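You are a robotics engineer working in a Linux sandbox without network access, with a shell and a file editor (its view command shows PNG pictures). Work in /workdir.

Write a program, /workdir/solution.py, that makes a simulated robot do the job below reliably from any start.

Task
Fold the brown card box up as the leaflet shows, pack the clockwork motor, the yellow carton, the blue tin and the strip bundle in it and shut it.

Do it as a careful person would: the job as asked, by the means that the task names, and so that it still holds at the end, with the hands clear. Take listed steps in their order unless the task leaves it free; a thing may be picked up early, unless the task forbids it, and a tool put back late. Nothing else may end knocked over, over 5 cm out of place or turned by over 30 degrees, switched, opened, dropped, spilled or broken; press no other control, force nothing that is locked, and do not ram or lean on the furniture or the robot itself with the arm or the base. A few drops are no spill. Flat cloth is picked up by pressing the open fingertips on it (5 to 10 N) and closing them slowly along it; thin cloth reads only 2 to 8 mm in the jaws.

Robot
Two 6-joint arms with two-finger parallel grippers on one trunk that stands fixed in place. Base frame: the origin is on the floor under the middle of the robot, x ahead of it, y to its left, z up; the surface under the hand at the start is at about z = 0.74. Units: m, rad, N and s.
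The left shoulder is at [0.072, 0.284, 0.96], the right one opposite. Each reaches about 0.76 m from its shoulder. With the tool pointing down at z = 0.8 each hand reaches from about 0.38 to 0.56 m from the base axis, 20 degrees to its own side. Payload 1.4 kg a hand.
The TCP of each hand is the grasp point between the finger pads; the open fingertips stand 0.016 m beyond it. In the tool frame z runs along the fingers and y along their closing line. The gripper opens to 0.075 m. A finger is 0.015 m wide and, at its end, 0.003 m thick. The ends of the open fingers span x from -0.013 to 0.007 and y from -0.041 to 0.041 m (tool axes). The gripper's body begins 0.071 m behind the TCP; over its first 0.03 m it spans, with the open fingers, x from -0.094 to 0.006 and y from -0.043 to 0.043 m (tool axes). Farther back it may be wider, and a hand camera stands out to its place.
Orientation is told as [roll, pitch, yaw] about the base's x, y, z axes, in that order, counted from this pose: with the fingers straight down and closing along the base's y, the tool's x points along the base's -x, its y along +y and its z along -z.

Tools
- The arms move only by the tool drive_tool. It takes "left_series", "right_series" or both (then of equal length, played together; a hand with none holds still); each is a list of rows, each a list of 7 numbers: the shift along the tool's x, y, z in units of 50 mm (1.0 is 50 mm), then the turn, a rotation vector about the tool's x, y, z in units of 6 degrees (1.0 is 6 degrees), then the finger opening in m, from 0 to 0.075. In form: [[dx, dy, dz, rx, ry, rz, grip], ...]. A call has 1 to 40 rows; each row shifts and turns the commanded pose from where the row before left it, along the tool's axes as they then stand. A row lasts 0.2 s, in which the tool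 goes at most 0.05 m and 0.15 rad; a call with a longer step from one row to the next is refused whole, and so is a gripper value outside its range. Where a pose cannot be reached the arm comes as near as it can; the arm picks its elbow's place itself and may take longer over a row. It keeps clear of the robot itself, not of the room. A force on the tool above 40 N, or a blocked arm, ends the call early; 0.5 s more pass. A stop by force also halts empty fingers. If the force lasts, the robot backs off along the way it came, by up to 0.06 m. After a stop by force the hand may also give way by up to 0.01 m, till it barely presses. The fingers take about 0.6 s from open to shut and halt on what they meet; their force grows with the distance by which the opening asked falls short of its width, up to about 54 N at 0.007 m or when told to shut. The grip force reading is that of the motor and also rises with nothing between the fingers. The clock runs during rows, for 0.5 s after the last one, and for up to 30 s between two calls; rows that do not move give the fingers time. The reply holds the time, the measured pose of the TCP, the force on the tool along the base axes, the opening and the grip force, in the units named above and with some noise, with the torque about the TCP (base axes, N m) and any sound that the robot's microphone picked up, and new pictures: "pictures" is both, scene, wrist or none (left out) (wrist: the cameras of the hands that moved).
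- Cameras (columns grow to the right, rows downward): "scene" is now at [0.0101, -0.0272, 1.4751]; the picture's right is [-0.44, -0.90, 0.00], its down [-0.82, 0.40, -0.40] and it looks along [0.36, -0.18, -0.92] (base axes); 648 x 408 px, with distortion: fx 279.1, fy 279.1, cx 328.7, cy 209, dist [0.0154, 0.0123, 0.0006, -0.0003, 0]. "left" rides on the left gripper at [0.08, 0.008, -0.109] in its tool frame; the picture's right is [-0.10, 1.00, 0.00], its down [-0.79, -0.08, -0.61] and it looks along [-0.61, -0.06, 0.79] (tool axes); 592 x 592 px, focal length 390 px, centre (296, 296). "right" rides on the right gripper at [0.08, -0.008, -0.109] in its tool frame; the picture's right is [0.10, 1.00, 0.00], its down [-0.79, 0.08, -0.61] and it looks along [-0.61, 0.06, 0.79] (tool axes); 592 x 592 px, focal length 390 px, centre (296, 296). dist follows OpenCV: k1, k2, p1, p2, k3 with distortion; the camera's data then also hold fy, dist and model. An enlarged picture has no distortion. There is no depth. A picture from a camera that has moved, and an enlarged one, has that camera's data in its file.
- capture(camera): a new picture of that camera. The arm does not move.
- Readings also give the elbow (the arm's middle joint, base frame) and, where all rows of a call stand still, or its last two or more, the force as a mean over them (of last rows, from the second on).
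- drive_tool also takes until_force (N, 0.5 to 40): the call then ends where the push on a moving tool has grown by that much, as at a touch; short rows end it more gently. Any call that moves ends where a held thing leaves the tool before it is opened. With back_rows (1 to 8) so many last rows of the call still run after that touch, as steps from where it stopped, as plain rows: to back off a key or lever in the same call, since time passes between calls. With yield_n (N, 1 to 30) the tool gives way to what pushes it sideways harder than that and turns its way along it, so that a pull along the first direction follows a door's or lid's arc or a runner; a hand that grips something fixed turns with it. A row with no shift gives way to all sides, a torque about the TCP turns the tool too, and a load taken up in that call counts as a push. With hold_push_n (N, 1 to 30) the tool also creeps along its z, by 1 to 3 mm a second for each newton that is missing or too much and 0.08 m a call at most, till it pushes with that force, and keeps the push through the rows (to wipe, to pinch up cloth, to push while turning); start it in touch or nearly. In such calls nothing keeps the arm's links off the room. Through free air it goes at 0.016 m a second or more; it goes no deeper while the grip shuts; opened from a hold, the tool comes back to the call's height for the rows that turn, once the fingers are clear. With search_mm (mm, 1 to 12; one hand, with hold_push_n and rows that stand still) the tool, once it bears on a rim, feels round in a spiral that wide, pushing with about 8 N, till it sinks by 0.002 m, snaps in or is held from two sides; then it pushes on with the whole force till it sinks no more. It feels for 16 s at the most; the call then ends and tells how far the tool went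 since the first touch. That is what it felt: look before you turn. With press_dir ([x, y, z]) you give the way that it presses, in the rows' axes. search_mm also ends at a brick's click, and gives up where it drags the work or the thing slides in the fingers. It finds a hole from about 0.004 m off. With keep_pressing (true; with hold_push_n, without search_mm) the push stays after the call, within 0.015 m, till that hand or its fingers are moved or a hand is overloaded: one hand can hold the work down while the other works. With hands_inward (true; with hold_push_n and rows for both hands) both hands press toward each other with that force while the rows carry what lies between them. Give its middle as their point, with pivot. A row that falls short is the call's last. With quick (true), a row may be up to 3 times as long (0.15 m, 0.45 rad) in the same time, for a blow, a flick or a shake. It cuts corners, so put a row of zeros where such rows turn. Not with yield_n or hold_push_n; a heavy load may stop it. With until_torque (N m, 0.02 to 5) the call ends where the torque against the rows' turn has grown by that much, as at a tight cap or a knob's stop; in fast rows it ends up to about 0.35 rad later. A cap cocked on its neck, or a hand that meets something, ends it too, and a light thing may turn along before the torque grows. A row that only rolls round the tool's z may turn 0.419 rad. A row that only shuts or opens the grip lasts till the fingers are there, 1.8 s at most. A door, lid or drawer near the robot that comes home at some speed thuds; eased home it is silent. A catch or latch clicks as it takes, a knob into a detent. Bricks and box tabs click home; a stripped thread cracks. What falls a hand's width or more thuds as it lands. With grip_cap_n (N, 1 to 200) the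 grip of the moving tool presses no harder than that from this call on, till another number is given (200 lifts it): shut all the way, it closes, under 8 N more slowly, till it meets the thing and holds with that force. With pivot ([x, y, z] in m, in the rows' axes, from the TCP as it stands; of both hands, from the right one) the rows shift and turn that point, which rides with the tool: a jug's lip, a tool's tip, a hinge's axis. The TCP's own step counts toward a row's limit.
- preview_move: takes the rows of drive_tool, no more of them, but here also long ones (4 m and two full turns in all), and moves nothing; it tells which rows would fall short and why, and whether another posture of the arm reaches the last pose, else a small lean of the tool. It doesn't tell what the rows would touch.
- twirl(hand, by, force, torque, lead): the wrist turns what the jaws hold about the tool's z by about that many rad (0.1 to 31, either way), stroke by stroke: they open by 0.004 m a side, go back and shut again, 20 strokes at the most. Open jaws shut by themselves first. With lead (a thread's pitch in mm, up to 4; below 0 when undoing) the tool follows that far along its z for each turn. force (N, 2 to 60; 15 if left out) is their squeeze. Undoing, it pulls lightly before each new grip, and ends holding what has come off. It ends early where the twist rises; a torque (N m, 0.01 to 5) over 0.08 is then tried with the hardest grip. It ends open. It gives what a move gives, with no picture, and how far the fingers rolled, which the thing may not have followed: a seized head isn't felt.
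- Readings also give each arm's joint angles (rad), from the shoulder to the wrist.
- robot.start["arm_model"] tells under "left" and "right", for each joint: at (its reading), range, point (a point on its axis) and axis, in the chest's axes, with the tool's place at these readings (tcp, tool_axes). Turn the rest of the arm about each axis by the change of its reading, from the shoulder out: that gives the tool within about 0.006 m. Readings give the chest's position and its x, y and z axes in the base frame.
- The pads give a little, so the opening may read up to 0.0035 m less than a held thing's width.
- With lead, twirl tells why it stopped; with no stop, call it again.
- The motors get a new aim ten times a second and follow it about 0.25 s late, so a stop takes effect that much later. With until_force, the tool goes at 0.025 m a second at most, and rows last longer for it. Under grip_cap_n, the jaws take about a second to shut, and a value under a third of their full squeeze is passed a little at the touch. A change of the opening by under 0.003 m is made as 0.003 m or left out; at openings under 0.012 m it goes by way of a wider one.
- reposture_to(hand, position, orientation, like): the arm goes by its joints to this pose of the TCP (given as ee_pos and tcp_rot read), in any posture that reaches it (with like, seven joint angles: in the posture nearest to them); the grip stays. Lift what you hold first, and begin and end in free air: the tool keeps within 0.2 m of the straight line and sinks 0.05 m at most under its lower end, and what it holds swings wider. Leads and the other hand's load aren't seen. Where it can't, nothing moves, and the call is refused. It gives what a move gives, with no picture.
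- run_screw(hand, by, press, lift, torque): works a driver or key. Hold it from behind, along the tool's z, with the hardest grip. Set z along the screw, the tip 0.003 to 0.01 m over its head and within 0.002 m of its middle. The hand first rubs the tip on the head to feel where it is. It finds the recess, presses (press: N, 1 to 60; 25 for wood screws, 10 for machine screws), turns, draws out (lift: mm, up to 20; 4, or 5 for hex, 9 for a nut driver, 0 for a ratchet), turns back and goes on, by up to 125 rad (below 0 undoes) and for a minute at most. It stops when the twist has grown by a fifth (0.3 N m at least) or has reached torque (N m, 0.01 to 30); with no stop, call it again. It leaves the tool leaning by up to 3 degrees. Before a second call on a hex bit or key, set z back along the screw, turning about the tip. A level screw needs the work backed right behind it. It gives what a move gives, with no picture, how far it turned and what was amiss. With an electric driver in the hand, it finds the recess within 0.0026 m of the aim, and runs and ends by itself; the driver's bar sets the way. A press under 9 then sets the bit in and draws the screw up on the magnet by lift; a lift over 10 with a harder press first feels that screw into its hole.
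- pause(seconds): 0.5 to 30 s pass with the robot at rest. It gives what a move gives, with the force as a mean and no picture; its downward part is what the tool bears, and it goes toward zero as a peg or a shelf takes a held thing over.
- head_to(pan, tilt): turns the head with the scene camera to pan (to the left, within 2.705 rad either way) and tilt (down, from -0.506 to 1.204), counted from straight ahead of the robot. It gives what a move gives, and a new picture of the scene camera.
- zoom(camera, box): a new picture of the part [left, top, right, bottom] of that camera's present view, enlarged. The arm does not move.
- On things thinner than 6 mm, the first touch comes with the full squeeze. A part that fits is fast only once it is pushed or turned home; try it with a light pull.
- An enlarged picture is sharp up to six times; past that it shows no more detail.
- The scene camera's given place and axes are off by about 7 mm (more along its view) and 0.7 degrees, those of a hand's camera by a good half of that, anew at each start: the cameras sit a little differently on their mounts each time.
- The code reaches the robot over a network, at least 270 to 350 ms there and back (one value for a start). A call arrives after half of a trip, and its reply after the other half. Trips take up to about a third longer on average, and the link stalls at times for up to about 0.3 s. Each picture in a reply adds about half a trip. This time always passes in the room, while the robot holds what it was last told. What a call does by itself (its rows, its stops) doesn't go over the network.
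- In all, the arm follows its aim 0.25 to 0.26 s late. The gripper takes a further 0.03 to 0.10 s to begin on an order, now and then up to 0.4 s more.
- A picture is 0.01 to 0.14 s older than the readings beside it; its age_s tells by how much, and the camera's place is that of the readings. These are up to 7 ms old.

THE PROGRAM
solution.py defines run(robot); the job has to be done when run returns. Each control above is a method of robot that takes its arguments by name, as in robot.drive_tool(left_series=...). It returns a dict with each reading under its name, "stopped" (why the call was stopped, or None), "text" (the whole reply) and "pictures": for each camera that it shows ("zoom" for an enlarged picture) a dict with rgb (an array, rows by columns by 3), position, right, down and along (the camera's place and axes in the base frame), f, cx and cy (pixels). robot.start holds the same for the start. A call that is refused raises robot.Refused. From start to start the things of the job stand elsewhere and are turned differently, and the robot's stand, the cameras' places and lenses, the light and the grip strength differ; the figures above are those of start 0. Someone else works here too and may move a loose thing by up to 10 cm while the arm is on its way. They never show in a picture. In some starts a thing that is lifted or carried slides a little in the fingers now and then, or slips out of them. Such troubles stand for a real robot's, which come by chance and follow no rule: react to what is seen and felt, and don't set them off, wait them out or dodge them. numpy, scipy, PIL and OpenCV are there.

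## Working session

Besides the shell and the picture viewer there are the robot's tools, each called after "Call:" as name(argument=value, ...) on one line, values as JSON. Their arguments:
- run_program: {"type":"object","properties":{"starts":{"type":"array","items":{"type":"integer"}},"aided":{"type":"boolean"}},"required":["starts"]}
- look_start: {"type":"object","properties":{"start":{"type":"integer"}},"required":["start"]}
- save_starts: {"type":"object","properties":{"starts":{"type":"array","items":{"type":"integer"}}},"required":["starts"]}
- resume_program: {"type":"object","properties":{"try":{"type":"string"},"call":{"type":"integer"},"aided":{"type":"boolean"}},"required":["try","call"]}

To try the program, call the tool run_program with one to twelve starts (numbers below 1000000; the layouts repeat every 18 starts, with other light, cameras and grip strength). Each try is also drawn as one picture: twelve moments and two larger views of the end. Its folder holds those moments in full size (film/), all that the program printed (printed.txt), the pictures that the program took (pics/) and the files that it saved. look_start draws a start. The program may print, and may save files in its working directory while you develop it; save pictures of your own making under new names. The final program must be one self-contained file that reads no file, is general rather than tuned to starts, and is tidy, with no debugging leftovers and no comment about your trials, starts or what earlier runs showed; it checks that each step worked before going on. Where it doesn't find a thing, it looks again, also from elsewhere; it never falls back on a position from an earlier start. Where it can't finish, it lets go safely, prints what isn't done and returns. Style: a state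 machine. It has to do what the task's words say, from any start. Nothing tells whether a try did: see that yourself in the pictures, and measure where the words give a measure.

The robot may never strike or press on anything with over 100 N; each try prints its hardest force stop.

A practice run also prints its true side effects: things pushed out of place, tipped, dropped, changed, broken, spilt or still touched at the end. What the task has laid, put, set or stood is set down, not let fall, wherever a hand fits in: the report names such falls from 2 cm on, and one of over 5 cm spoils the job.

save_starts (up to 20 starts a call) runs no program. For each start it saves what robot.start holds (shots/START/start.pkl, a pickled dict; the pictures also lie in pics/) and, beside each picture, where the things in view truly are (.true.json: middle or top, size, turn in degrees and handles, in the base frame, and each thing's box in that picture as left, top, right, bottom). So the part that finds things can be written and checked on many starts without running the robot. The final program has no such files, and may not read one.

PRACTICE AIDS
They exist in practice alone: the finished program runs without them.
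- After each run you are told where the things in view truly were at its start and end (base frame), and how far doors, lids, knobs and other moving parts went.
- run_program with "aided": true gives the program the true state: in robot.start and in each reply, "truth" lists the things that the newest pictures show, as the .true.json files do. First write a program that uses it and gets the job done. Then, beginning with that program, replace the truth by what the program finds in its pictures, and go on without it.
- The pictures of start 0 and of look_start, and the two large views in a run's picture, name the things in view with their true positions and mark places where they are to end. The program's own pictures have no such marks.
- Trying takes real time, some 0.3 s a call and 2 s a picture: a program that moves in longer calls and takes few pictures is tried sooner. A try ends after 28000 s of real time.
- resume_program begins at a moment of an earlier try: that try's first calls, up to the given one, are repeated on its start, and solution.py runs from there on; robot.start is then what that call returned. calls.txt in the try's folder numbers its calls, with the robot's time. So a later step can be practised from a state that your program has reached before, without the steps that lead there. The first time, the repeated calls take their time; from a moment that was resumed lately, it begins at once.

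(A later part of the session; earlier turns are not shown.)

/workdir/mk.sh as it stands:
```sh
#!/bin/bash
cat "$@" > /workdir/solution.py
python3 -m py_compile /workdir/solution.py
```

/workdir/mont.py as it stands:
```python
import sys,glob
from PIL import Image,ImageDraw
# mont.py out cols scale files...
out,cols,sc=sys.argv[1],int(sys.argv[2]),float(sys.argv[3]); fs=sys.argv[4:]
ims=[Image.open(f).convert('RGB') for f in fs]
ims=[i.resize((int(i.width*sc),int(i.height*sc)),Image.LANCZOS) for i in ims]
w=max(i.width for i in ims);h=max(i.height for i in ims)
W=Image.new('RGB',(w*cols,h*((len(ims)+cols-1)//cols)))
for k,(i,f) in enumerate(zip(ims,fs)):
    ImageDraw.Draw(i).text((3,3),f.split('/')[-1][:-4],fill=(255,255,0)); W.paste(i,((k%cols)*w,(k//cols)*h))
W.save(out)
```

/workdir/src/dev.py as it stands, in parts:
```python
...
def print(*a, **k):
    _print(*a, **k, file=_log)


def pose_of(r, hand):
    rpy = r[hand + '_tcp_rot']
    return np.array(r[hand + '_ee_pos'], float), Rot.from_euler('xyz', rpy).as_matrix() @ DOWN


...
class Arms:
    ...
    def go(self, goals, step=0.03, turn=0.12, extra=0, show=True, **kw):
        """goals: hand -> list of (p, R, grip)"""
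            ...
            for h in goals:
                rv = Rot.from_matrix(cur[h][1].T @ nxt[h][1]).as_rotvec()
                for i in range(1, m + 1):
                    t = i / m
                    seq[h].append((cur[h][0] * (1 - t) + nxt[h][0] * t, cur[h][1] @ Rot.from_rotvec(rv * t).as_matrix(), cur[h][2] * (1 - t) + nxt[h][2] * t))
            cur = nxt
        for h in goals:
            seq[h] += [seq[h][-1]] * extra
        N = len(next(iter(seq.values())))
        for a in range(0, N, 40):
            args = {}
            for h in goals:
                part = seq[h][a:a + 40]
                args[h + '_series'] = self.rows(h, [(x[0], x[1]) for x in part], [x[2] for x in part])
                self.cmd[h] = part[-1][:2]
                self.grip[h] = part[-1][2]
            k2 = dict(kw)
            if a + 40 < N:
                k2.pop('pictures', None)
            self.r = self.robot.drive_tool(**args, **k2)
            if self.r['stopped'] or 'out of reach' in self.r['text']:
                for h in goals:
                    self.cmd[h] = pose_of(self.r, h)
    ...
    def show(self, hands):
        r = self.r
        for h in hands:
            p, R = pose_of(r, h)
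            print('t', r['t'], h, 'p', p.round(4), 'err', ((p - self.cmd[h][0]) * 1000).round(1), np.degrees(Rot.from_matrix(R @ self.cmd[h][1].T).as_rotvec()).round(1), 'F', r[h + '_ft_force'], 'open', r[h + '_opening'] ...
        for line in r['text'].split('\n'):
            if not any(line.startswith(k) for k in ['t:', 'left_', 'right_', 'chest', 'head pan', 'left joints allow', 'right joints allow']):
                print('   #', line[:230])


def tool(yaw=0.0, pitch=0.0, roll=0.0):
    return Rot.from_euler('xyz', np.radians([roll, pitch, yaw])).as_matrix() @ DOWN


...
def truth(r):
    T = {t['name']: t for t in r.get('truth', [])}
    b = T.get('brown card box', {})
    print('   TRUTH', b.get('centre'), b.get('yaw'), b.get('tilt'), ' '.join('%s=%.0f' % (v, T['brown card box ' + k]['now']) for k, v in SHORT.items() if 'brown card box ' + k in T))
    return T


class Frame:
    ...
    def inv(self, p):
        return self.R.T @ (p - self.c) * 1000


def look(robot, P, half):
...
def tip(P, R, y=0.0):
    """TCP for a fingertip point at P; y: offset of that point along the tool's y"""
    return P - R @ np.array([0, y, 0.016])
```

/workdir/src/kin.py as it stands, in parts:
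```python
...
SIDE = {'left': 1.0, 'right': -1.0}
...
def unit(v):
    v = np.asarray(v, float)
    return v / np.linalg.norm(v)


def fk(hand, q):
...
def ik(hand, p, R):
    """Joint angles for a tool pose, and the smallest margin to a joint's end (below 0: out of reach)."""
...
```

```bash
cd /workdir; cat > fitcol.py <<'EOF'
import sys,json,re,collections; sys.path.insert(0,'src')
from kin import *
from scipy.optimize import least_squares
D=json.load(open('runs/006_start8/prev.json'))
def frames(h,q):
    p,R,(sh,el,w4,w5)=fk(h,q)
    az=-SIDE[h]*q[0]; n=np.array([-np.sin(az),np.cos(az),0])
    F=[]
    for a,b in [(sh,el),(el,w4),(w4,w5)]:
        z=unit(b-a); F.append((a,np.column_stack([np.cross(n,z),n,z])))
    F.append((p,R))
    return np.array([f[0] for f in F]),np.array([f[1] for f in F])
S=[]
for d in D:
    m=re.search(r'row (\d+): the arm would meet the other arm; short by ([\d.]+) m and ([\d.]+)',d['text'])
    p,R=np.array(d['G'][0]),np.array(d['G'][1])
    qr=np.delete(d['qr'],2)
    if m and int(m[1])>1:
        k=int(m[1])-1; y=0.312-0.008*k+float(m[2]); typ=0
    elif d['text'].startswith('every'): y=0; typ=1
    else: continue
    ql,mg=ik('left',p+[0,y,0],R)
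    if mg<0: continue
    S.append((frames('left',ql),frames('right',qr),d['grip'],typ))
PL=np.array([s[0][0] for s in S]);RL=np.array([s[0][1] for s in S]);PR=np.array([s[1][0] for s in S]);RR=np.array([s[1][1] for s in S])
G=np.array([s[2] for s in S]);TY=np.array([s[3] for s in S]); print(len(S),(TY==0).sum())
# link, a, b, r, mirror-y (finger), 
C0=[(0,[0,0,0],[0,0,.264],.045),(1,[-.03,0,.03],[-.0,0,.25],.04),(2,[0,-.02,0],[0,.02,0],.04),(2,[-.05,0,.07],[0,0,.07],.04),
(3,[-.044,0,-.15],[-.044,0,-.11],.04),(3,[-.08,-.03,-.085],[-.08,.03,-.085],.025),(3,[-.01,-.03,-.085],[-.01,.03,-.085],.025),(3,[.085,0,-.12],[-.02,0,-.13],.025),(3,[.085,0,-.12],[.085,0,-.11],.03),
(4,[0,0.002,0.01],[-.005,.012,-.06],.012),(4,[-.01,0.002,0.0],[-.055,.012,-.06],.012)]
x0=np.concatenate([np.r_[c[1],c[2],c[3]] for c in C0])
def caps(x,P,R,s):
    x=x.reshape(-1,7); A=[];B=[];r=[]
    for c,v in zip(C0,x):
        if c[0]<4:
            m=np.array([1,s if c[0]==3 else 1,1])
            A.append(P[:,c[0]]+R[:,c[0]]@(v[:3]*m));B.append(P[:,c[0]]+R[:,c[0]]@(v[3:6]*m));r.append(v[6])
        else:
            for m in (1,-1):
                o=P[:,3]+R[:,3,:,1]*(m*G/2)[:,None]
                A.append(o+R[:,3]@(v[:3]*[1,m,1]));B.append(o+R[:,3]@(v[3:6]*[1,m,1]));r.append(v[6])
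    return np.stack(A,1),np.stack(B,1),np.array(r)
def segd(A,B,C,E):
    d1=(B-A)[:,:,None];d2=(E-C)[:,None];r=A[:,:,None]-C[:,None]
    a=(d1*d1).sum(-1)+1e-12;e=(d2*d2).sum(-1)+1e-12;f=(d2*r).sum(-1);c=(d1*r).sum(-1);b=(d1*d2).sum(-1)
    s=np.clip((b*f-c*e)/(a*e-b*b+1e-14),0,1);t=np.clip((b*s+f)/e,0,1);s=np.clip((b*t-c)/a,0,1)
    return np.linalg.norm(r+d1*s[...,None]-d2*t[...,None],axis=-1)
def dist(x):
    A,B,r=caps(x,PL,RL,1);C,E,r2=caps(x,PR,RR,-1)
    return (segd(A,B,C,E)-r[:,None]-r2[None]).reshape(len(S),-1)
def res(x):
    d=dist(x).min(1); d=np.where(TY==1,np.minimum(d,0),d)
    return np.r_[d*1000,(x-x0)*1000*0.15]
r=res(x0)[:len(S)]; print(np.percentile(r[TY==0],[2,10,50,90,98]).round(1))
o=least_squares(res,x0,loss='soft_l1',f_scale=3,max_nfev=60,x_scale=0.01)
r=res(o.x)[:len(S)]; print(np.percentile(r[TY==0],[1,5,25,50,75,95,99]).round(1),np.percentile(r[TY==1],[1,5,25]).round(1))
for c,v in zip(C0,o.x.reshape(-1,7)): print(c[0],(v*1000).round(0))
k=dist(o.x).argmin(1)[TY==0]; print(collections.Counter(np.r_[k//13,k%13].tolist()))
EOF
python3 fitcol.py
```

```text
584 396
[-49.2 -40.6 -19.6   5.3  11. ]
[-9.7 -6.6 -1.8  0.1  2.7  7.4 16.1] [-5.4 -1.4 -0.1]
0 [  0.   0.   0.   0.   0. 264.  45.]
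1 [-61.  -8.  36.   6.   5. 242.  37.]
2 [ -0.  -9. -17.  -9.  -0.   8.  49.]
2 [-69.   0.  73.   5.  -0.  62.  35.]
3 [ -40.  -20. -145.  -44.    7. -140.   15.]
3 [ -84.  -50.  -86.  -96.   38. -110.    5.]
3 [  0. -30. -94. -15.  28. -87.   0.]
3 [  83.   -0. -127.  -20.   -1. -128.    1.]
3 [  84.    2. -107.   99.    3. -126.    5.]
4 [ 17.  -3.  26.  12.  30. -62.   1.]
4 [-12.   3.  10. -76.   8. -70.   1.]
Counter({3: 406, 5: 85, 8: 84, 2: 58, 7: 26, 10: 25, 9: 24, 12: 21, 4: 20, 6: 16, 11: 15, 1: 12})
```

```bash
cd /workdir
cat > e2.py <<'EOF'

def run(robot):
    A = Arms(robot)
    T = truth(robot.start)
    B = Frame(T['brown card box']['centre'], T['brown card box']['yaw'])
    Rr = tool(yaw=8,roll=20)
    Rl = tool(yaw=8-90)
    A.go({'left': [([0.35, 0.15, 0.9], tool(-40), 0)], 'right': [(tip(B.p(0,120,60),Rr), Rr, 0)]})
    A.go({'right': [(tip(B.p(0,120,12),Rr), Rr, 0)]})
    A.go({'right': [(tip(B.p(0,120,-20),Rr), Rr, 0)]},until_force=4)
    A.go({'right': [(None,None,None)]},extra=4,hold_push_n=10,keep_pressing=True,press_dir=(Rr.T@[0,0,-1]).tolist())
    A.go({'left': [(tip(B.p(-165,-30,80),Rl), Rl, 0),(tip(B.p(-165,-30,15),Rl), Rl, 0)]})
    A.go({'left': [(tip(B.p(-165,-30,-20),Rl), Rl, 0)]},until_force=4)
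    A.go({'left': [(None,None,None)]},extra=2)
    truth(look(robot,B.p(-80,0,30),0.13))
    z0=B.inv(A.cmd['left'][0])[2]-16-1
    print('z0',z0)
    for x in [-155,-148,-144,-140]:
        A.go({'left': [(tip(B.p(x,-30,z0),Rl), Rl, 0)]},step=0.004)
        print(B.inv(pose_of(A.r,'left')[0]))
    truth(look(robot,B.p(-80,0,30),0.13))
    for x,z in [(-139,6),(-138,12),(-134,20),(-120,30),(-100,36),(-90,36),(-75,36)]:
        A.go({'left': [(tip(B.p(x,-30,z0+z),Rl), Rl, 0)]},step=0.005)
        truth(A.r)
        truth(look(robot,B.p(-80,0,30),0.13))
    A.go({'left': [(tip(B.p(-160,-30,70),Rl), Rl, 0)]},step=0.02)
    truth(look(robot,B.p(-80,0,30),0.13))
    A.show(['right'])
EOF
./mk.sh src/kin.py src/dev.py e2.py
```

```text
(no output)
```

Call:
run_program(starts=[8], aided=true)

```text
start 8: the program ran to its end; ended at 36 s after 29 calls; force stops 0; side effects: spares box back is still touched; picture: runs/007_start8/film.png
truly, at the start (base frame, m): brown card box middle [0.35, -0.035, 0.741], turned -172.0 degrees; clockwork motor middle [0.425, -0.527, 0.751], turned 76.0 degrees; brown card box inside top [0.35, -0.037, 0.743], turned -172.0 degrees; yellow carton middle [0.348, 0.237, 0.751], turned -16.0 degrees; blue tin middle [0.436, 0.315, 0.751], turned 154.0 degrees; strip bundle middle [0.287, -0.477, 0.748], turned 47.0 degrees; brown card box right front ear middle [0.217, 0.055, 0.741], turned to -0.0 degrees (shut 90.0, open 0.0); brown card box front wall middle [0.335, 0.073, 0.741], turned to -0.0 degrees (shut 90.0, open 0.0); brown card box wall top middle [0.33, 0.104, 0.741], turned to -0.0 degrees (shut 90.0, open 0.0); brown card box inner wall middle [0.326, 0.134, 0.741], turned to -0.0 degrees (shut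 90.0, open 0.0); brown card box right side middle [0.231, -0.052, 0.741], turned to 0.0 degrees (shut 90.0, open 0.0); brown card box right lid wing middle [0.272, -0.265, 0.741], turned to 0.0 degrees (shut 90.0, open 0.0); brown card box lid middle [0.379, -0.247, 0.741], turned to 0.0 degrees (shut 90.0, open 0.0); brown card box back wall middle [0.364, -0.144, 0.741], turned to -0.0 degrees (shut 90.0, open 0.0); brown card box right back ear middle [0.246, -0.158, 0.741], turned to 0.0 degrees (shut 90.0, open 0.0); brown card box left front ear middle [0.453, 0.088, 0.741], turned to -0.0 degrees (shut 90.0, open 0.0)
truly, at the end (base frame, m): brown card box middle [0.35, -0.035, 0.741], turned -172.0 degrees; brown card box inside top [0.35, -0.037, 0.743], turned -172.0 degrees; yellow carton middle [0.348, 0.237, 0.751], turned -16.0 degrees; blue tin middle [0.436, 0.315, 0.751], turned 154.0 degrees; brown card box back wall middle [0.364, -0.143, 0.741], turned to -0.0 degrees (shut 90.0, open 0.0); brown card box lid middle [0.379, -0.247, 0.742], turned to 0.1 degrees (shut 90.0, open 0.0); brown card box left side middle [0.468, -0.019, 0.741], turned to 0.0 degrees (shut 90.0, open 0.0); brown card box left front ear middle [0.453, 0.088, 0.742], turned to -0.0 degrees (shut 90.0, open 0.0); brown card box left back ear middle [0.482, -0.126, 0.741], turned to 0.0 degrees (shut 90.0, open 0.0); brown card box right back ear middle [0.246, -0.158, 0.741], turned to 0.0 degrees (shut 90.0, open 0.0); brown card box left lid wing middle [0.486, -0.235, 0.742], turned to 0.0 degrees (shut 90.0, open 0.0); brown card box right lid wing middle [0.272, -0.265, 0.742], turned to 0.0 degrees (shut 90.0, open 0.0); brown card box front wall middle [0.335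, 0.073, 0.742], turned to -0.0 degrees (shut 90.0, open 0.0); brown card box wall top middle [0.33, 0.104, 0.742], turned to 0.0 degrees (shut 90.0, open 0.0); brown card box right side middle [0.231, -0.052, 0.741], turned to -0.0 degrees (shut 90.0, open 0.0); brown card box lid flap middle [0.392, -0.345, 0.742], turned to -0.0 degrees (shut 90.0, open 0.0)
truly, parts that move: brown card box right front ear turns from 90 (shut) to 0 (open) degrees: -0 at the start, -0 to -0 on the way, -0 at the end; brown card box front wall turns from 90 (shut) to 0 (open) degrees: -0 at the start, -0 to -0 on the way, -0 at the end; brown card box wall top turns from 90 (shut) to 0 (open) degrees: -0 at the start, -0 to -0 on the way, 0 at the end; brown card box inner wall turns from 90 (shut) to 0 (open) degrees: -0 at the start, -0 to -0 on the way, 0 at the end; brown card box right side turns from 90 (shut) to 0 (open) degrees: 0 at the start, 0 to 0 on the way, -0 at the end; brown card box right lid wing turns from 90 (shut) to 0 (open) degrees: 0 at the start, 0 to 0 on the way, 0 at the end; brown card box lid turns from 90 (shut) to 0 (open) degrees: 0 at the start, 0 to 0.1 on the way, 0.1 at the end; brown card box back wall turns from 90 (shut) to 0 (open) degrees: -0 at the start, -0 to -0 on the way, -0 at the end
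```

```bash
cd /workdir; grep -v TRUTH runs/007_start8/log.txt | cut -c1-150; python3 mont.py pics/a.png 3 0.66 $(ls runs/007_start8/pics/*zoom.png | head -6)
```

```text
t 2.1 left p [0.3498 0.1501 0.9036] err [-0.2  0.1  3.6] [-0.2 -0.4  0.2] F [-0.2, 0.0, -0.1] open 0.0 44.9 
t 2.1 right p [ 0.3687 -0.1602  0.8162] err [ 1.2 -0.9  1.2] [ 0.1 -0.4 -0.4] F [-2.8, -1.5, 1.3] open 0.0 44.4 
t 3.3 right p [ 0.3696 -0.1592  0.7674] err [2.1 0.1 0.4] [ 0.  -0.2 -0.4] F [-2.2, -0.5, 1.9] open 0.0 45.3 
t 5.0 right p [ 0.3697 -0.1599  0.7583] err [0. 0. 0.] [0. 0. 0.] F [1.6, 0.4, -1.7] open 0.0 44.6 stopped in row 2 (right hand): the force on the too
   # stopped in row 2 (right hand): the force on the tool changed by as much as was asked; the commanded pose now lies on the row's line, as far along
t 6.8 right p [ 0.3696 -0.1588  0.7563] err [-0.1  1.1 -2. ] [0.5 0.2 0. ] F [-1.4, -2.6, 7.8] open 0.0 45.1 
t 9.2 left p [0.4921 0.0358 0.8519] err [0. 0. 0.] [0. 0. 0.] F [-1.4, 1.2, -0.2] open 0.0 45.2 
   # left hand out of reach, approached as far as the arm can: row 7 (row 7: joint 4 at its end (1 is at the shoulder); short by 0.019 m and 0.052 rad
t 12.6 left p [0.4815 0.0347 0.7948] err [0. 0. 0.] [0. 0. 0.] F [0.6, -0.3, -0.9] open 0.0 45.0 
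   # left hand out of reach, approached as far as the arm can: row 3 (row 3: joint 4 at its end (1 is at the shoulder); short by 0.03 m and 0.052 rad)
t 14.0 left p [0.4815 0.0348 0.7947] err [ 0.   0.1 -0.1] [0. 0. 0.] F [-1.1, -0.2, 0.3] open 0.0 44.8 
z0 37.79999999999994
t 15.5 left p [0.4806 0.0332 0.7932] err [0. 0. 0.] [0. 0. 0.] F [0.2, -0.7, 0.1] open 0.0 45.1 
   # left hand out of reach, approached as far as the arm can: row 1 (row 1: joint 4 at its end (1 is at the shoulder); short by 0.003 m and 0.0 rad)
[-138.82061526  -49.3602753    53.2       ]
t 16.8 left p [0.4793 0.0346 0.7918] err [0. 0. 0.] [0. 0. 0.] F [-0.3, 0.5, 0.2] open 0.0 45.3 
   # left hand out of reach, approached as far as the arm can: row 2 (row 2: the arm can't take that pose from this posture; short by 0.006 m and 0.01
[-137.72810912  -50.92757563   51.8       ]
t 18.2 left p [0.4801 0.0311 0.7934] err [0. 0. 0.] [0. 0. 0.] F [-0.1, 1.0, -0.2] open 0.0 44.5 
   # left hand out of reach, approached as far as the arm can: row 3 (row 3: joint 4 at its end (1 is at the shoulder); short by 0.006 m and 0.017 rad
[-138.03321772  -47.35029891   53.4       ]
t 19.4 left p [0.4781 0.0301 0.7915] err [0. 0. 0.] [0. 0. 0.] F [-0.2, -0.3, -0.7] open 0.0 44.6 
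   # left hand out of reach, approached as far as the arm can: row 2 (row 2: the arm can't take that pose from this posture; short by 0.006 m and 0.0 
[-135.91350848  -46.63837704   51.5       ]
t 21.2 left p [0.4779 0.0281 0.7933] err [0. 0. 0.] [0. 0. 0.] F [0.4, 1.1, 0.1] open 0.0 45.0 
   # left hand out of reach, approached as far as the arm can: row 2 (row 2: the arm can't take that pose from this posture; short by 0.006 m and 0.01
t 22.7 left p [0.4782 0.0279 0.7943] err [0. 0. 0.] [0. 0. 0.] F [1.5, 0.3, -1.4] open 0.0 44.7 
   # left hand out of reach, approached as far as the arm can: row 1 (row 1: the arm can't take that pose from this posture; short by 0.004 m and 0.0 
t 24.5 left p [0.4761 0.0232 0.7957] err [0. 0. 0.] [0. 0. 0.] F [0.5, 0.9, -0.2] open 0.0 44.6 
   # left hand out of reach, approached as far as the arm can: row 2 (row 2: joint 4 at its end (1 is at the shoulder); short by 0.006 m and 0.0 rad)
t 27.2 left p [0.4688 0.0109 0.8147] err [0. 0. 0.] [0. 0. 0.] F [-0.3, -0.7, -1.3] open 0.0 44.9 
   # left hand out of reach, approached as far as the arm can: row 7 (row 7: joint 4 at its end (1 is at the shoulder); short by 0.004 m and 0.0 rad)
t 29.8 left p [0.4387 0.0154 0.8369] err [-6.2  6.8  7.1] [1.2 1.6 0.1] F [2.7, -1.8, -1.0] open 0.0 44.2 
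t 31.7 left p [0.4291 0.0137 0.838 ] err [-5.8  6.5  8.2] [1.2 1.5 0. ] F [2.7, -3.0, 1.2] open 0.0 45.0 
t 33.6 left p [0.414  0.0115 0.8382] err [-6.1  6.4  8.4] [1.3 1.6 0. ] F [3.1, -1.3, 0.0] open 0.0 45.5 
t 35.7 left p [0.4657 0.0102 0.8336] err [0. 0. 0.] [0. 0. 0.] F [2.1, -1.4, -1.7] open 0.0 44.9 
   # left hand out of reach, approached as far as the arm can: row 3 (row 3: joint 4 at its end (1 is at the shoulder); short by 0.01 m and 0.0 rad)
t 35.7 right p [ 0.3696 -0.1586  0.7558] err [-0.1  1.3 -2.5] [ 0.9  0.4 -0.3] F [-2.3, -2.9, 12.9] open 0.0 44.6 
   # left hand out of reach, approached as far as the arm can: row 3 (row 3: joint 4 at its end (1 is at the shoulder); short by 0.01 m and 0.0 rad)
```

View /workdir/pics/a.png

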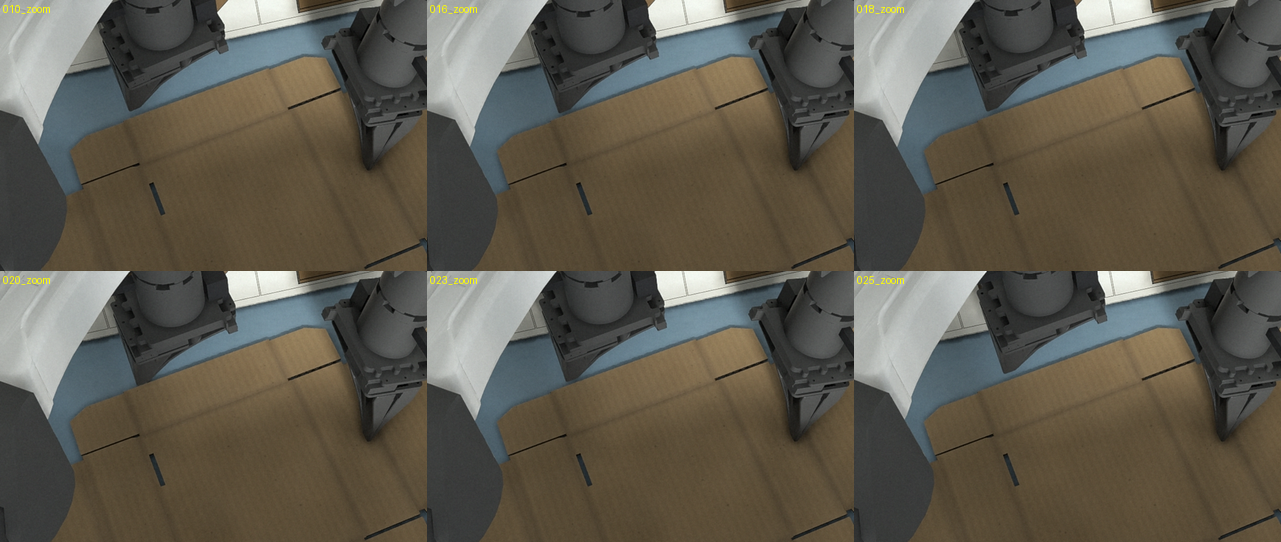

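```bash
cd /workdir; cat > top.py <<'EOF'
import pickle,numpy as np,cv2,json
def proj(c,P):
    d=P-c['position']; z=d@c['along']; x=d@c['right']/z; y=d@c['down']/z
    if 'dist' in c:
        k1,k2,p1,p2,k3=c['dist']; r2=x*x+y*y; f=1+k1*r2+k2*r2*r2+k3*r2**3
        x,y=x*f+2*p1*x*y+p2*(r2+2*x*x),y*f+p1*(r2+2*y*y)+2*p2*x*y
    return np.stack([c['cx']+c['f']*x,c['cy']+c.get('fy',c['f'])*y],-1)
if __name__=='__main__':
    S=350; ims=[]
    for s in range(18):
        c=pickle.load(open(f'shots/{s}/start.pkl','rb'))['pictures']['scene']
        X,Y=np.meshgrid(np.arange(0.8,0.05,-1/S),np.arange(0.55,-0.68,-1/S),indexing='ij')
        uv=proj(c,np.stack([X,Y,X*0+0.74],-1)).astype(np.float32)
        im=cv2.remap(c['rgb'],uv[...,0],uv[...,1],cv2.INTER_LINEAR)
        for x in np.arange(0.1,0.8,0.1):
            r=int((0.8-x)*S); im[r,::6]=(255,255,0) if abs(x-.4)>.01 else (255,0,0)
        im[::4,int(0.55*S)]=(255,255,0)
        cv2.putText(im,str(s),(3,15),0,0.6,(255,0,0),2)
        ims.append(im)
    W=np.vstack([np.hstack(ims[i*3:i*3+3]) for i in range(6)])
    cv2.imwrite('pics/a.png',W[...,::-1])
EOF
python3 top.py
```

```text
(no output)
```

View /workdir/pics/a.png

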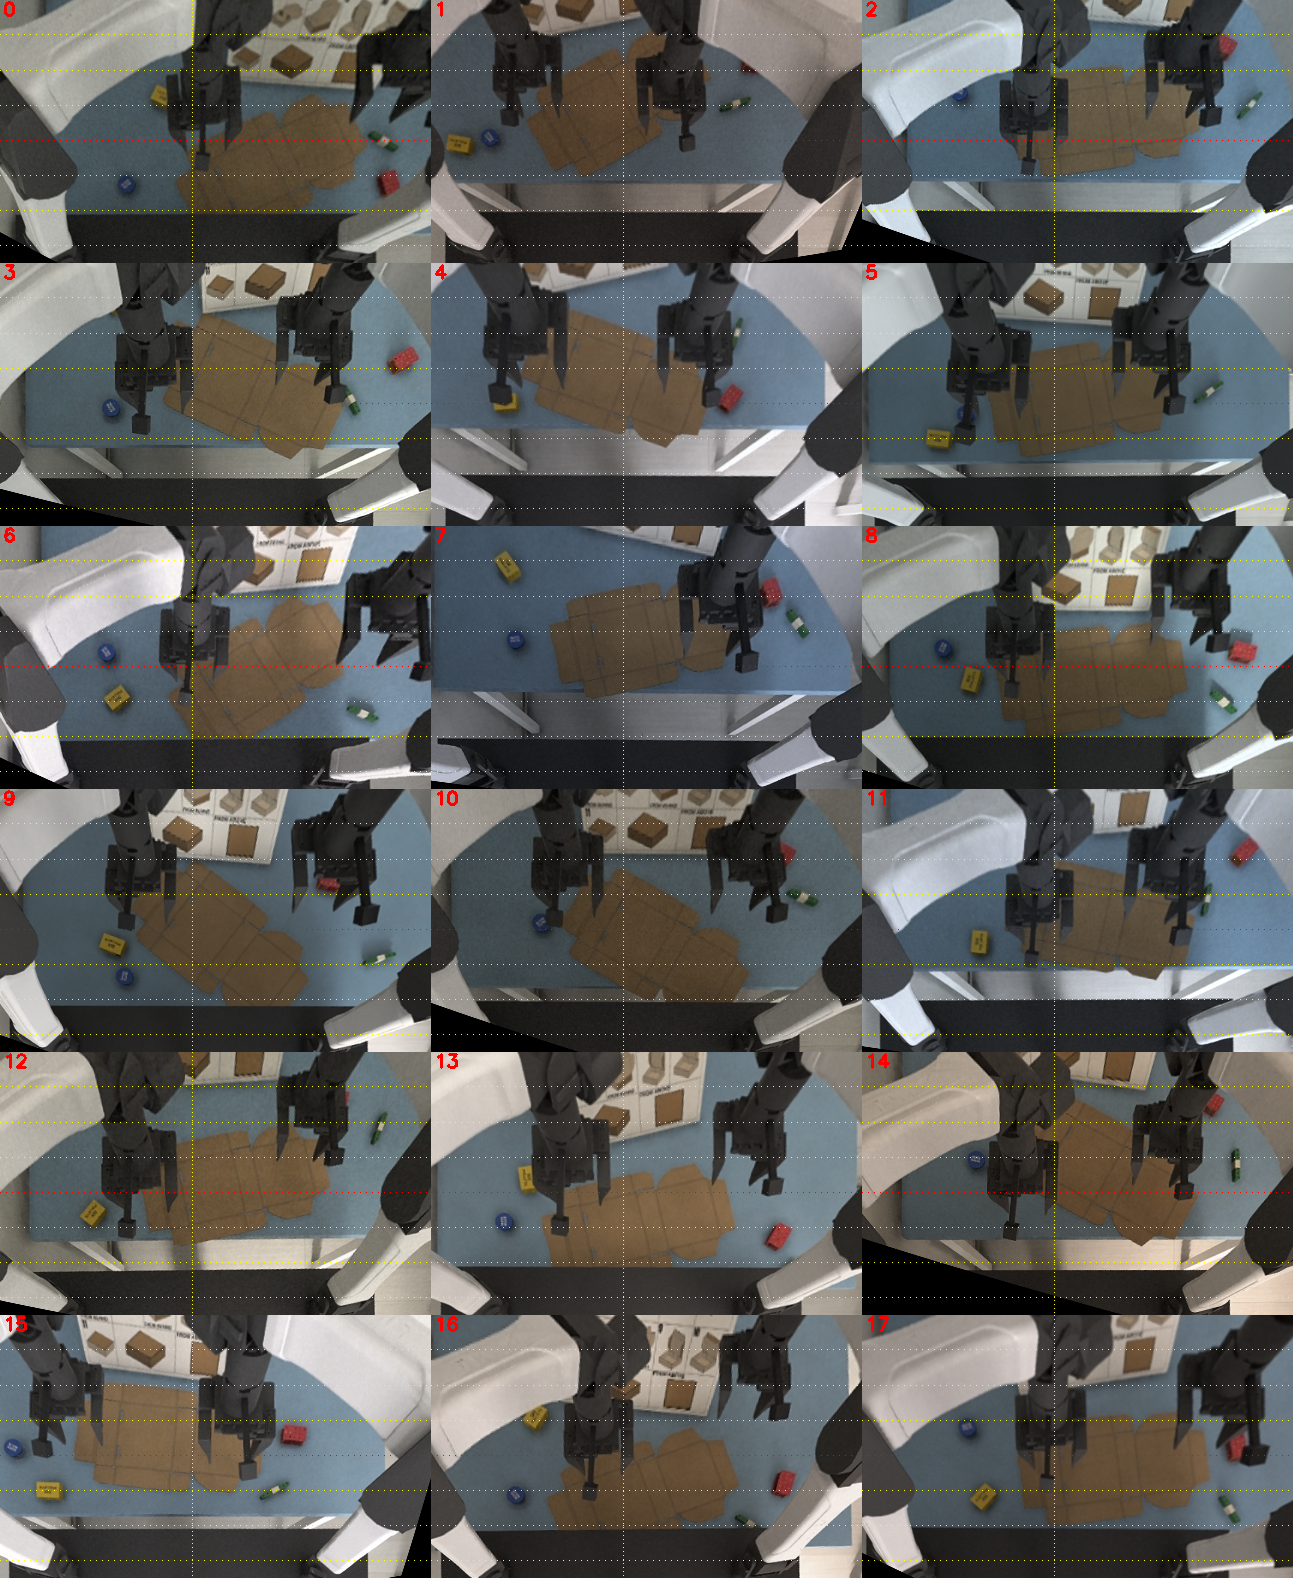

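```bash
cd /workdir
python3 - <<'EOF'
s=open('src/dev.py').read()
s=s.replace("""        N = len(next(iter(seq.values())))
""","""        N = len(next(iter(seq.values())))
        for h in goals:
            res = [ik(h, x[0], x[1]) for x in seq[h]]
            k = int(np.argmin([x[1] for x in res]))
            if res[k][1] < 0.02:
                print('   !! ik', h, k, N, res[k][0].round(2), round(res[k][1], 2))
""")
s=s.replace("r['stopped'] or '')","'STOP' if r['stopped'] else '')").replace("print('   #', line[:230])","print('   #', line[:150])")
open('src/dev.py','w').write(s)
EOF
cat > e2.py <<'EOF'

def run(robot):
    A = Arms(robot)
    T = truth(robot.start)
    B = Frame(T['brown card box']['centre'], T['brown card box']['yaw'])
    Rr = tool(yaw=8,roll=20)
    Rl = tool(yaw=10-90)
    A.go({'left': [([0.32, 0.12, 0.9], tool(-40), 0)], 'right': [(tip(B.p(0,120,60),Rr), Rr, 0)]})
    A.go({'right': [(tip(B.p(0,120,12),Rr), Rr, 0)]})
    A.go({'right': [(tip(B.p(0,120,-20),Rr), Rr, 0)]},until_force=4)
    A.go({'right': [(None,None,None)]},extra=4,hold_push_n=10,keep_pressing=True,press_dir=(Rr.T@[0,0,-1]).tolist())
    Y=-60
    A.go({'left': [(tip(B.p(162,Y,80),Rl), Rl, 0),(tip(B.p(162,Y,15),Rl), Rl, 0)]})
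    A.go({'left': [(tip(B.p(162,Y,-20),Rl), Rl, 0)]},until_force=4)
    A.go({'left': [(None,None,None)]},extra=2)
    truth(look(robot,B.p(80,0,30),0.13))
    z0=B.inv(A.cmd['left'][0])[2]-16-1
    print('z0',z0)
    for x in [155,148,144,140]:
        A.go({'left': [(tip(B.p(x,Y,z0),Rl), Rl, 0)]},step=0.004)
        print(B.inv(pose_of(A.r,'left')[0]))
    truth(look(robot,B.p(80,0,30),0.13))
    for x,z in [(139,6),(138,12),(134,20),(120,30),(100,36),(90,36),(75,36)]:
        A.go({'left': [(tip(B.p(x,Y,z0+z),Rl), Rl, 0)]},step=0.005)
        truth(A.r)
        truth(look(robot,B.p(80,0,30),0.13))
    A.go({'left': [(tip(B.p(150,Y,70),Rl), Rl, 0)]},step=0.02)
    truth(look(robot,B.p(80,0,30),0.13))
    A.show(['right'])
EOF
./mk.sh src/kin.py src/dev.py e2.py
```

```text
(no output)
```

Call:
run_program(starts=[5], aided=true)

```text
start 5: the program ran to its end; ended at 36 s after 29 calls; force stops 0; side effects: spares box back is still touched; picture: runs/008_start5/film.png
truly, at the start (base frame, m): brown card box middle [0.406, -0.016, 0.741], turned -170.0 degrees; brown card box inside top [0.406, -0.018, 0.743], turned -170.0 degrees; yellow carton middle [0.293, 0.322, 0.751], turned 83.0 degrees; blue tin middle [0.36, 0.245, 0.751], turned 101.0 degrees; strip bundle middle [0.418, -0.434, 0.748], turned 124.0 degrees; brown card box right back ear middle [0.307, -0.143, 0.741], turned to 0.0 degrees (shut 90.0, open 0.0); brown card box right front ear middle [0.27, 0.069, 0.741], turned to -0.0 degrees (shut 90.0, open 0.0); brown card box right lid wing middle [0.336, -0.248, 0.741], turned to 0.0 degrees (shut 90.0, open 0.0); brown card box right side middle [0.288, -0.037, 0.741], turned to 0.0 degrees (shut 90.0, open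 0.0); brown card box back wall middle [0.425, -0.124, 0.741], turned to -0.0 degrees (shut 90.0, open 0.0); brown card box wall top middle [0.382, 0.122, 0.741], turned to -0.0 degrees (shut 90.0, open 0.0); brown card box inner wall middle [0.377, 0.152, 0.741], turned to -0.0 degrees (shut 90.0, open 0.0); brown card box front wall middle [0.387, 0.091, 0.741], turned to -0.0 degrees (shut 90.0, open 0.0); brown card box lid middle [0.442, -0.226, 0.741], turned to 0.0 degrees (shut 90.0, open 0.0); brown card box lid flap middle [0.459, -0.324, 0.741], turned to 0.0 degrees (shut 90.0, open 0.0); brown card box left back ear middle [0.542, -0.102, 0.741], turned to 0.0 degrees (shut 90.0, open 0.0)
truly, at the end (base frame, m): brown card box middle [0.409, -0.014, 0.742], turned -171.0 degrees; clockwork motor middle [0.646, -0.328, 0.751], turned 173.0 degrees; brown card box inside top [0.41, -0.016, 0.743], turned -171.0 degrees; yellow carton middle [0.293, 0.322, 0.751], turned 83.0 degrees; blue tin middle [0.36, 0.245, 0.751], turned 101.0 degrees; strip bundle middle [0.418, -0.434, 0.748], turned 124.0 degrees; brown card box back wall middle [0.426, -0.122, 0.741], turned to -0.0 degrees (shut 90.0, open 0.0); brown card box lid middle [0.441, -0.225, 0.742], turned to 0.0 degrees (shut 90.0, open 0.0); brown card box right side middle [0.292, -0.032, 0.742], turned to 0.8 degrees (shut 90.0, open 0.0); brown card box right front ear middle [0.276, 0.075, 0.742], turned to 0.0 degrees (shut 90.0, open 0.0); brown card box left back ear middle [0.543, -0.102, 0.742], turned to 0.1 degrees (shut 90.0, open 0.0); brown card box right back ear middle [0.308, -0.138, 0.742], turned to 0.1 degrees (shut 90.0, open 0.0); brown card box left lid wing middle [0.549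, -0.212, 0.742], turned to 0.0 degrees (shut 90.0, open 0.0); brown card box right lid wing middle [0.335, -0.244, 0.742], turned to 0.0 degrees (shut 90.0, open 0.0); brown card box left side middle [0.527, 0.004, 0.742], turned to 0.0 degrees (shut 90.0, open 0.0); brown card box front wall middle [0.393, 0.094, 0.742], turned to -0.0 degrees (shut 90.0, open 0.0)
truly, parts that move: brown card box right back ear turns from 90 (shut) to 0 (open) degrees: 0 at the start, 0 to 0.1 on the way, 0.1 at the end; brown card box right front ear turns from 90 (shut) to 0 (open) degrees: -0 at the start, -0 to -0 on the way, 0 at the end; brown card box right lid wing turns from 90 (shut) to 0 (open) degrees: 0 at the start, 0 to 0 on the way, 0 at the end; brown card box right side turns from 90 (shut) to 0 (open) degrees: 0 at the start, 0 to 0.8 on the way, 0.8 at the end; brown card box back wall turns from 90 (shut) to 0 (open) degrees: -0 at the start, -0 to -0 on the way, -0 at the end; brown card box wall top turns from 90 (shut) to 0 (open) degrees: -0 at the start, -0 to -0 on the way, 0 at the end; brown card box inner wall turns from 90 (shut) to 0 (open) degrees: -0 at the start, -0 to -0 on the way, 0 at the end; brown card box front wall turns from 90 (shut) to 0 (open) degrees: -0 at the start, -0 to -0 on the way, -0 at the end
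```

```bash
cd /workdir; R=$(ls -d runs/* | tail -1); cut -c1-150 $R/log.txt; python3 mont.py pics/a.png 3 0.66 $(ls $R/pics/*zoom.png | tail -9)
```

```text
   TRUTH [0.406, -0.016, 0.741] -170.0 0 RS=0 RFE=-0 FW=-0 WT=-0 IW=-0 LBE=0 RBE=0 BW=-0 LID=0 RW=0 FL=0
t 2.3 left p [0.319  0.1184 0.9015] err [-1.  -1.6  1.5] [-0.1 -0.1  0.2] F [-0.6, -1.2, 1.1] open 0.0 38.3 
t 2.3 right p [ 0.4256 -0.1406  0.8162] err [-2.  -1.   1.2] [-0.2  0.1  0. ] F [-1.8, -0.4, 0.2] open 0.0 38.2 
t 3.6 right p [ 0.4279 -0.1409  0.768 ] err [ 0.3 -1.3  1. ] [-0.2 -0.2 -0. ] F [-0.6, 0.2, 1.0] open 0.0 37.7 
t 5.3 right p [ 0.4277 -0.1402  0.7561] err [0. 0. 0.] [0. 0. 0.] F [0.1, 0.0, 0.1] open 0.0 37.9 STOP
   # stopped in row 2 (right hand): the force on the tool changed by as much as was asked; the commanded pose now lies on the row's line, as far along
t 7.2 right p [ 0.4278 -0.1395  0.7544] err [ 0.1  0.7 -1.7] [ 0.6  0.1 -0.1] F [-1.5, -2.1, 7.0] open 0.0 37.5 
t 9.9 left p [0.2338 0.0113 0.7742] err [-2.2 -3.7  3.2] [-0.5 -0.3  0.2] F [0.1, 0.1, 0.0] open 0.0 37.6 
t 11.8 left p [0.2337 0.012  0.76  ] err [0. 0. 0.] [0. 0. 0.] F [0.3, -0.4, 0.9] open 0.0 38.5 STOP
   # stopped in row 2 (left hand): the force on the tool changed by as much as was asked; the commanded pose now lies on the row's line, as far along 
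t 13.2 left p [0.2337 0.012  0.76  ] err [0. 0. 0.] [0. 0. 0.] F [0.8, 0.1, -1.0] open 0.0 38.1 
   TRUTH [0.406, -0.016, 0.741] -170.0 0 LS=0 RS=0 RFE=-0 FW=-0 LBE=0 RBE=0 BW=-0 LID=0 LW=0 RW=0 FL=-0
z0 3.0000000000000213
t 15.1 left p [0.2446 0.0162 0.7596] err [1.7 0.  0.6] [-0.3 -0.2 -0.1] F [0.0, -0.6, -0.6] open 0.0 37.7 
[153.35650002 -59.73762552  19.6       ]
t 16.4 left p [0.2488 0.017  0.7593] err [-1.  -0.4  0.3] [-0.3 -0.  -0.2] F [-0.8, 0.8, -0.6] open 0.0 37.8 
[149.08138891 -59.79614938  19.3       ]
t 17.7 left p [0.2504 0.0185 0.7592] err [-3.4  0.4  0.2] [-0.1  0.7 -0.2] F [-1.8, 2.9, 1.4] open 0.0 38.1 
[147.24522424 -60.99552392  19.2       ]
t 18.9 left p [0.2522 0.0206 0.7592] err [-5.5  1.8  0.2] [0.2 1.3 0.1] F [-3.6, 2.5, 1.0] open 0.0 38.1 
[145.10790911 -62.75105349  19.2       ]
   TRUTH [0.408, -0.015, 0.742] -171.0 0 LS=0 RS=0 RFE=0 FW=0 WT=-0 LBE=0 RBE=0 BW=-0 LID=0 LW=0 RW=0
t 20.9 left p [0.2532 0.0217 0.7602] err [-5.5  2.7 -4.8] [0.4 1.4 0.1] F [-0.8, 0.2, -1.2] open 0.0 37.9 
   TRUTH [0.409, -0.014, 0.741] -171.0 0 LS=0 RS=0 RFE=0 FW=-0 WT=-0 LBE=0 RBE=0 BW=-0 LID=0 LW=0 RW=0
   TRUTH [0.409, -0.014, 0.741] -171.0 0 LS=0 RS=0 RFE=0 FW=-0 WT=-0 LBE=0 RBE=0 BW=-0 LID=0 LW=0 RW=0
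t 22.6 left p [0.2578 0.0197 0.7669] err [-1.9  0.6 -4.1] [-0.   0.7  0.2] F [-0.1, -1.3, -0.1] open 0.0 38.4 
   TRUTH [0.409, -0.014, 0.742] -171.0 0 LS=0 RS=1 RFE=0 FW=-0 WT=-0 LBE=0 RBE=0 BW=-0 LID=0 LW=0 RW=0
   TRUTH [0.409, -0.014, 0.742] -171.0 0 LS=0 RS=1 RFE=0 FW=-0 WT=-0 LBE=0 RBE=0 BW=-0 LID=0 LW=0 RW=0
t 24.4 left p [0.263  0.0203 0.7756] err [-0.6  0.5 -3.4] [-0.   0.7 -0. ] F [0.0, -0.1, -0.7] open 0.0 38.2 
   TRUTH [0.409, -0.014, 0.742] -171.0 0 LS=0 RS=1 RFE=0 FW=-0 WT=0 LBE=0 RBE=0 BW=-0 LID=0 LW=0 RW=0
   TRUTH [0.409, -0.014, 0.742] -171.0 0 LS=0 RS=1 RFE=0 FW=-0 WT=0 LBE=0 RBE=0 BW=-0 LID=0 LW=0 RW=0
t 26.6 left p [0.2767 0.023  0.7859] err [-0.7  0.7 -3.1] [-0.   0.7 -0. ] F [-0.1, 0.7, -1.0] open 0.0 37.7 
   TRUTH [0.409, -0.014, 0.742] -171.0 0 LS=0 RS=1 RFE=0 FW=-0 WT=0 LBE=0 RBE=0 BW=-0 LID=0 LW=0 RW=0
   TRUTH [0.409, -0.014, 0.742] -171.0 0 LS=0 RS=1 RFE=0 FW=-0 WT=0 LBE=0 RBE=0 BW=-0 LID=0 LW=0 RW=0
t 29.0 left p [0.2978 0.0251 0.7954] err [ 0.7 -0.6  0.4] [-0.6  0.3 -0. ] F [-0.3, 0.1, -0.6] open 0.0 37.9 
   TRUTH [0.409, -0.014, 0.742] -171.0 0 RS=1 RFE=0 FW=-0 WT=0 IW=0 LBE=0 RBE=0 BW=-0 LID=0 LW=0 RW=0
   TRUTH [0.409, -0.014, 0.742] -171.0 0 RS=1 RFE=0 FW=-0 WT=0 IW=0 LBE=0 RBE=0 BW=-0 LID=0 LW=0 RW=0
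t 31.1 left p [0.3074 0.0264 0.795 ] err [ 0.5 -1.1  0. ] [-0.6  0.2 -0. ] F [-1.0, 0.8, -0.3] open 0.0 37.6 
   TRUTH [0.409, -0.014, 0.742] -171.0 0 RS=1 RFE=0 FW=-0 WT=0 IW=0 LBE=0 RBE=0 BW=-0 LID=0 LW=0 RW=0
   TRUTH [0.409, -0.014, 0.742] -171.0 0 RS=1 RFE=0 FW=-0 WT=0 IW=0 LBE=0 RBE=0 BW=-0 LID=0 LW=0 RW=0
t 33.0 left p [0.322  0.0292 0.7954] err [ 0.3 -0.9  0.4] [-0.6  0.2 -0. ] F [-0.1, 1.1, -0.3] open 0.0 38.0 
   TRUTH [0.409, -0.014, 0.742] -171.0 0 RS=1 RFE=0 FW=-0 WT=0 IW=0 LBE=0 RBE=0 BW=-0 LID=0 LW=0 RW=0
   TRUTH [0.409, -0.014, 0.742] -171.0 0 RS=1 RFE=0 FW=-0 WT=0 IW=0 LBE=0 RBE=0 BW=-0 LID=0 LW=0 RW=0
t 35.4 left p [0.2502 0.0161 0.8233] err [ 2.3 -0.9 -2.7] [-0.3  0.6 -0.1] F [0.8, -0.1, -0.8] open 0.0 37.8 
   TRUTH [0.409, -0.014, 0.742] -171.0 0 LS=0 RS=1 RFE=0 FW=-0 LBE=0 RBE=0 BW=-0 LID=0 LW=0 RW=0 FL=-0
t 35.4 right p [ 0.4289 -0.1376  0.7531] err [ 1.2  2.6 -3. ] [ 2.1  0.7 -0.6] F [-1.3, -3.0, 10.8] open 0.0 38.2 
```

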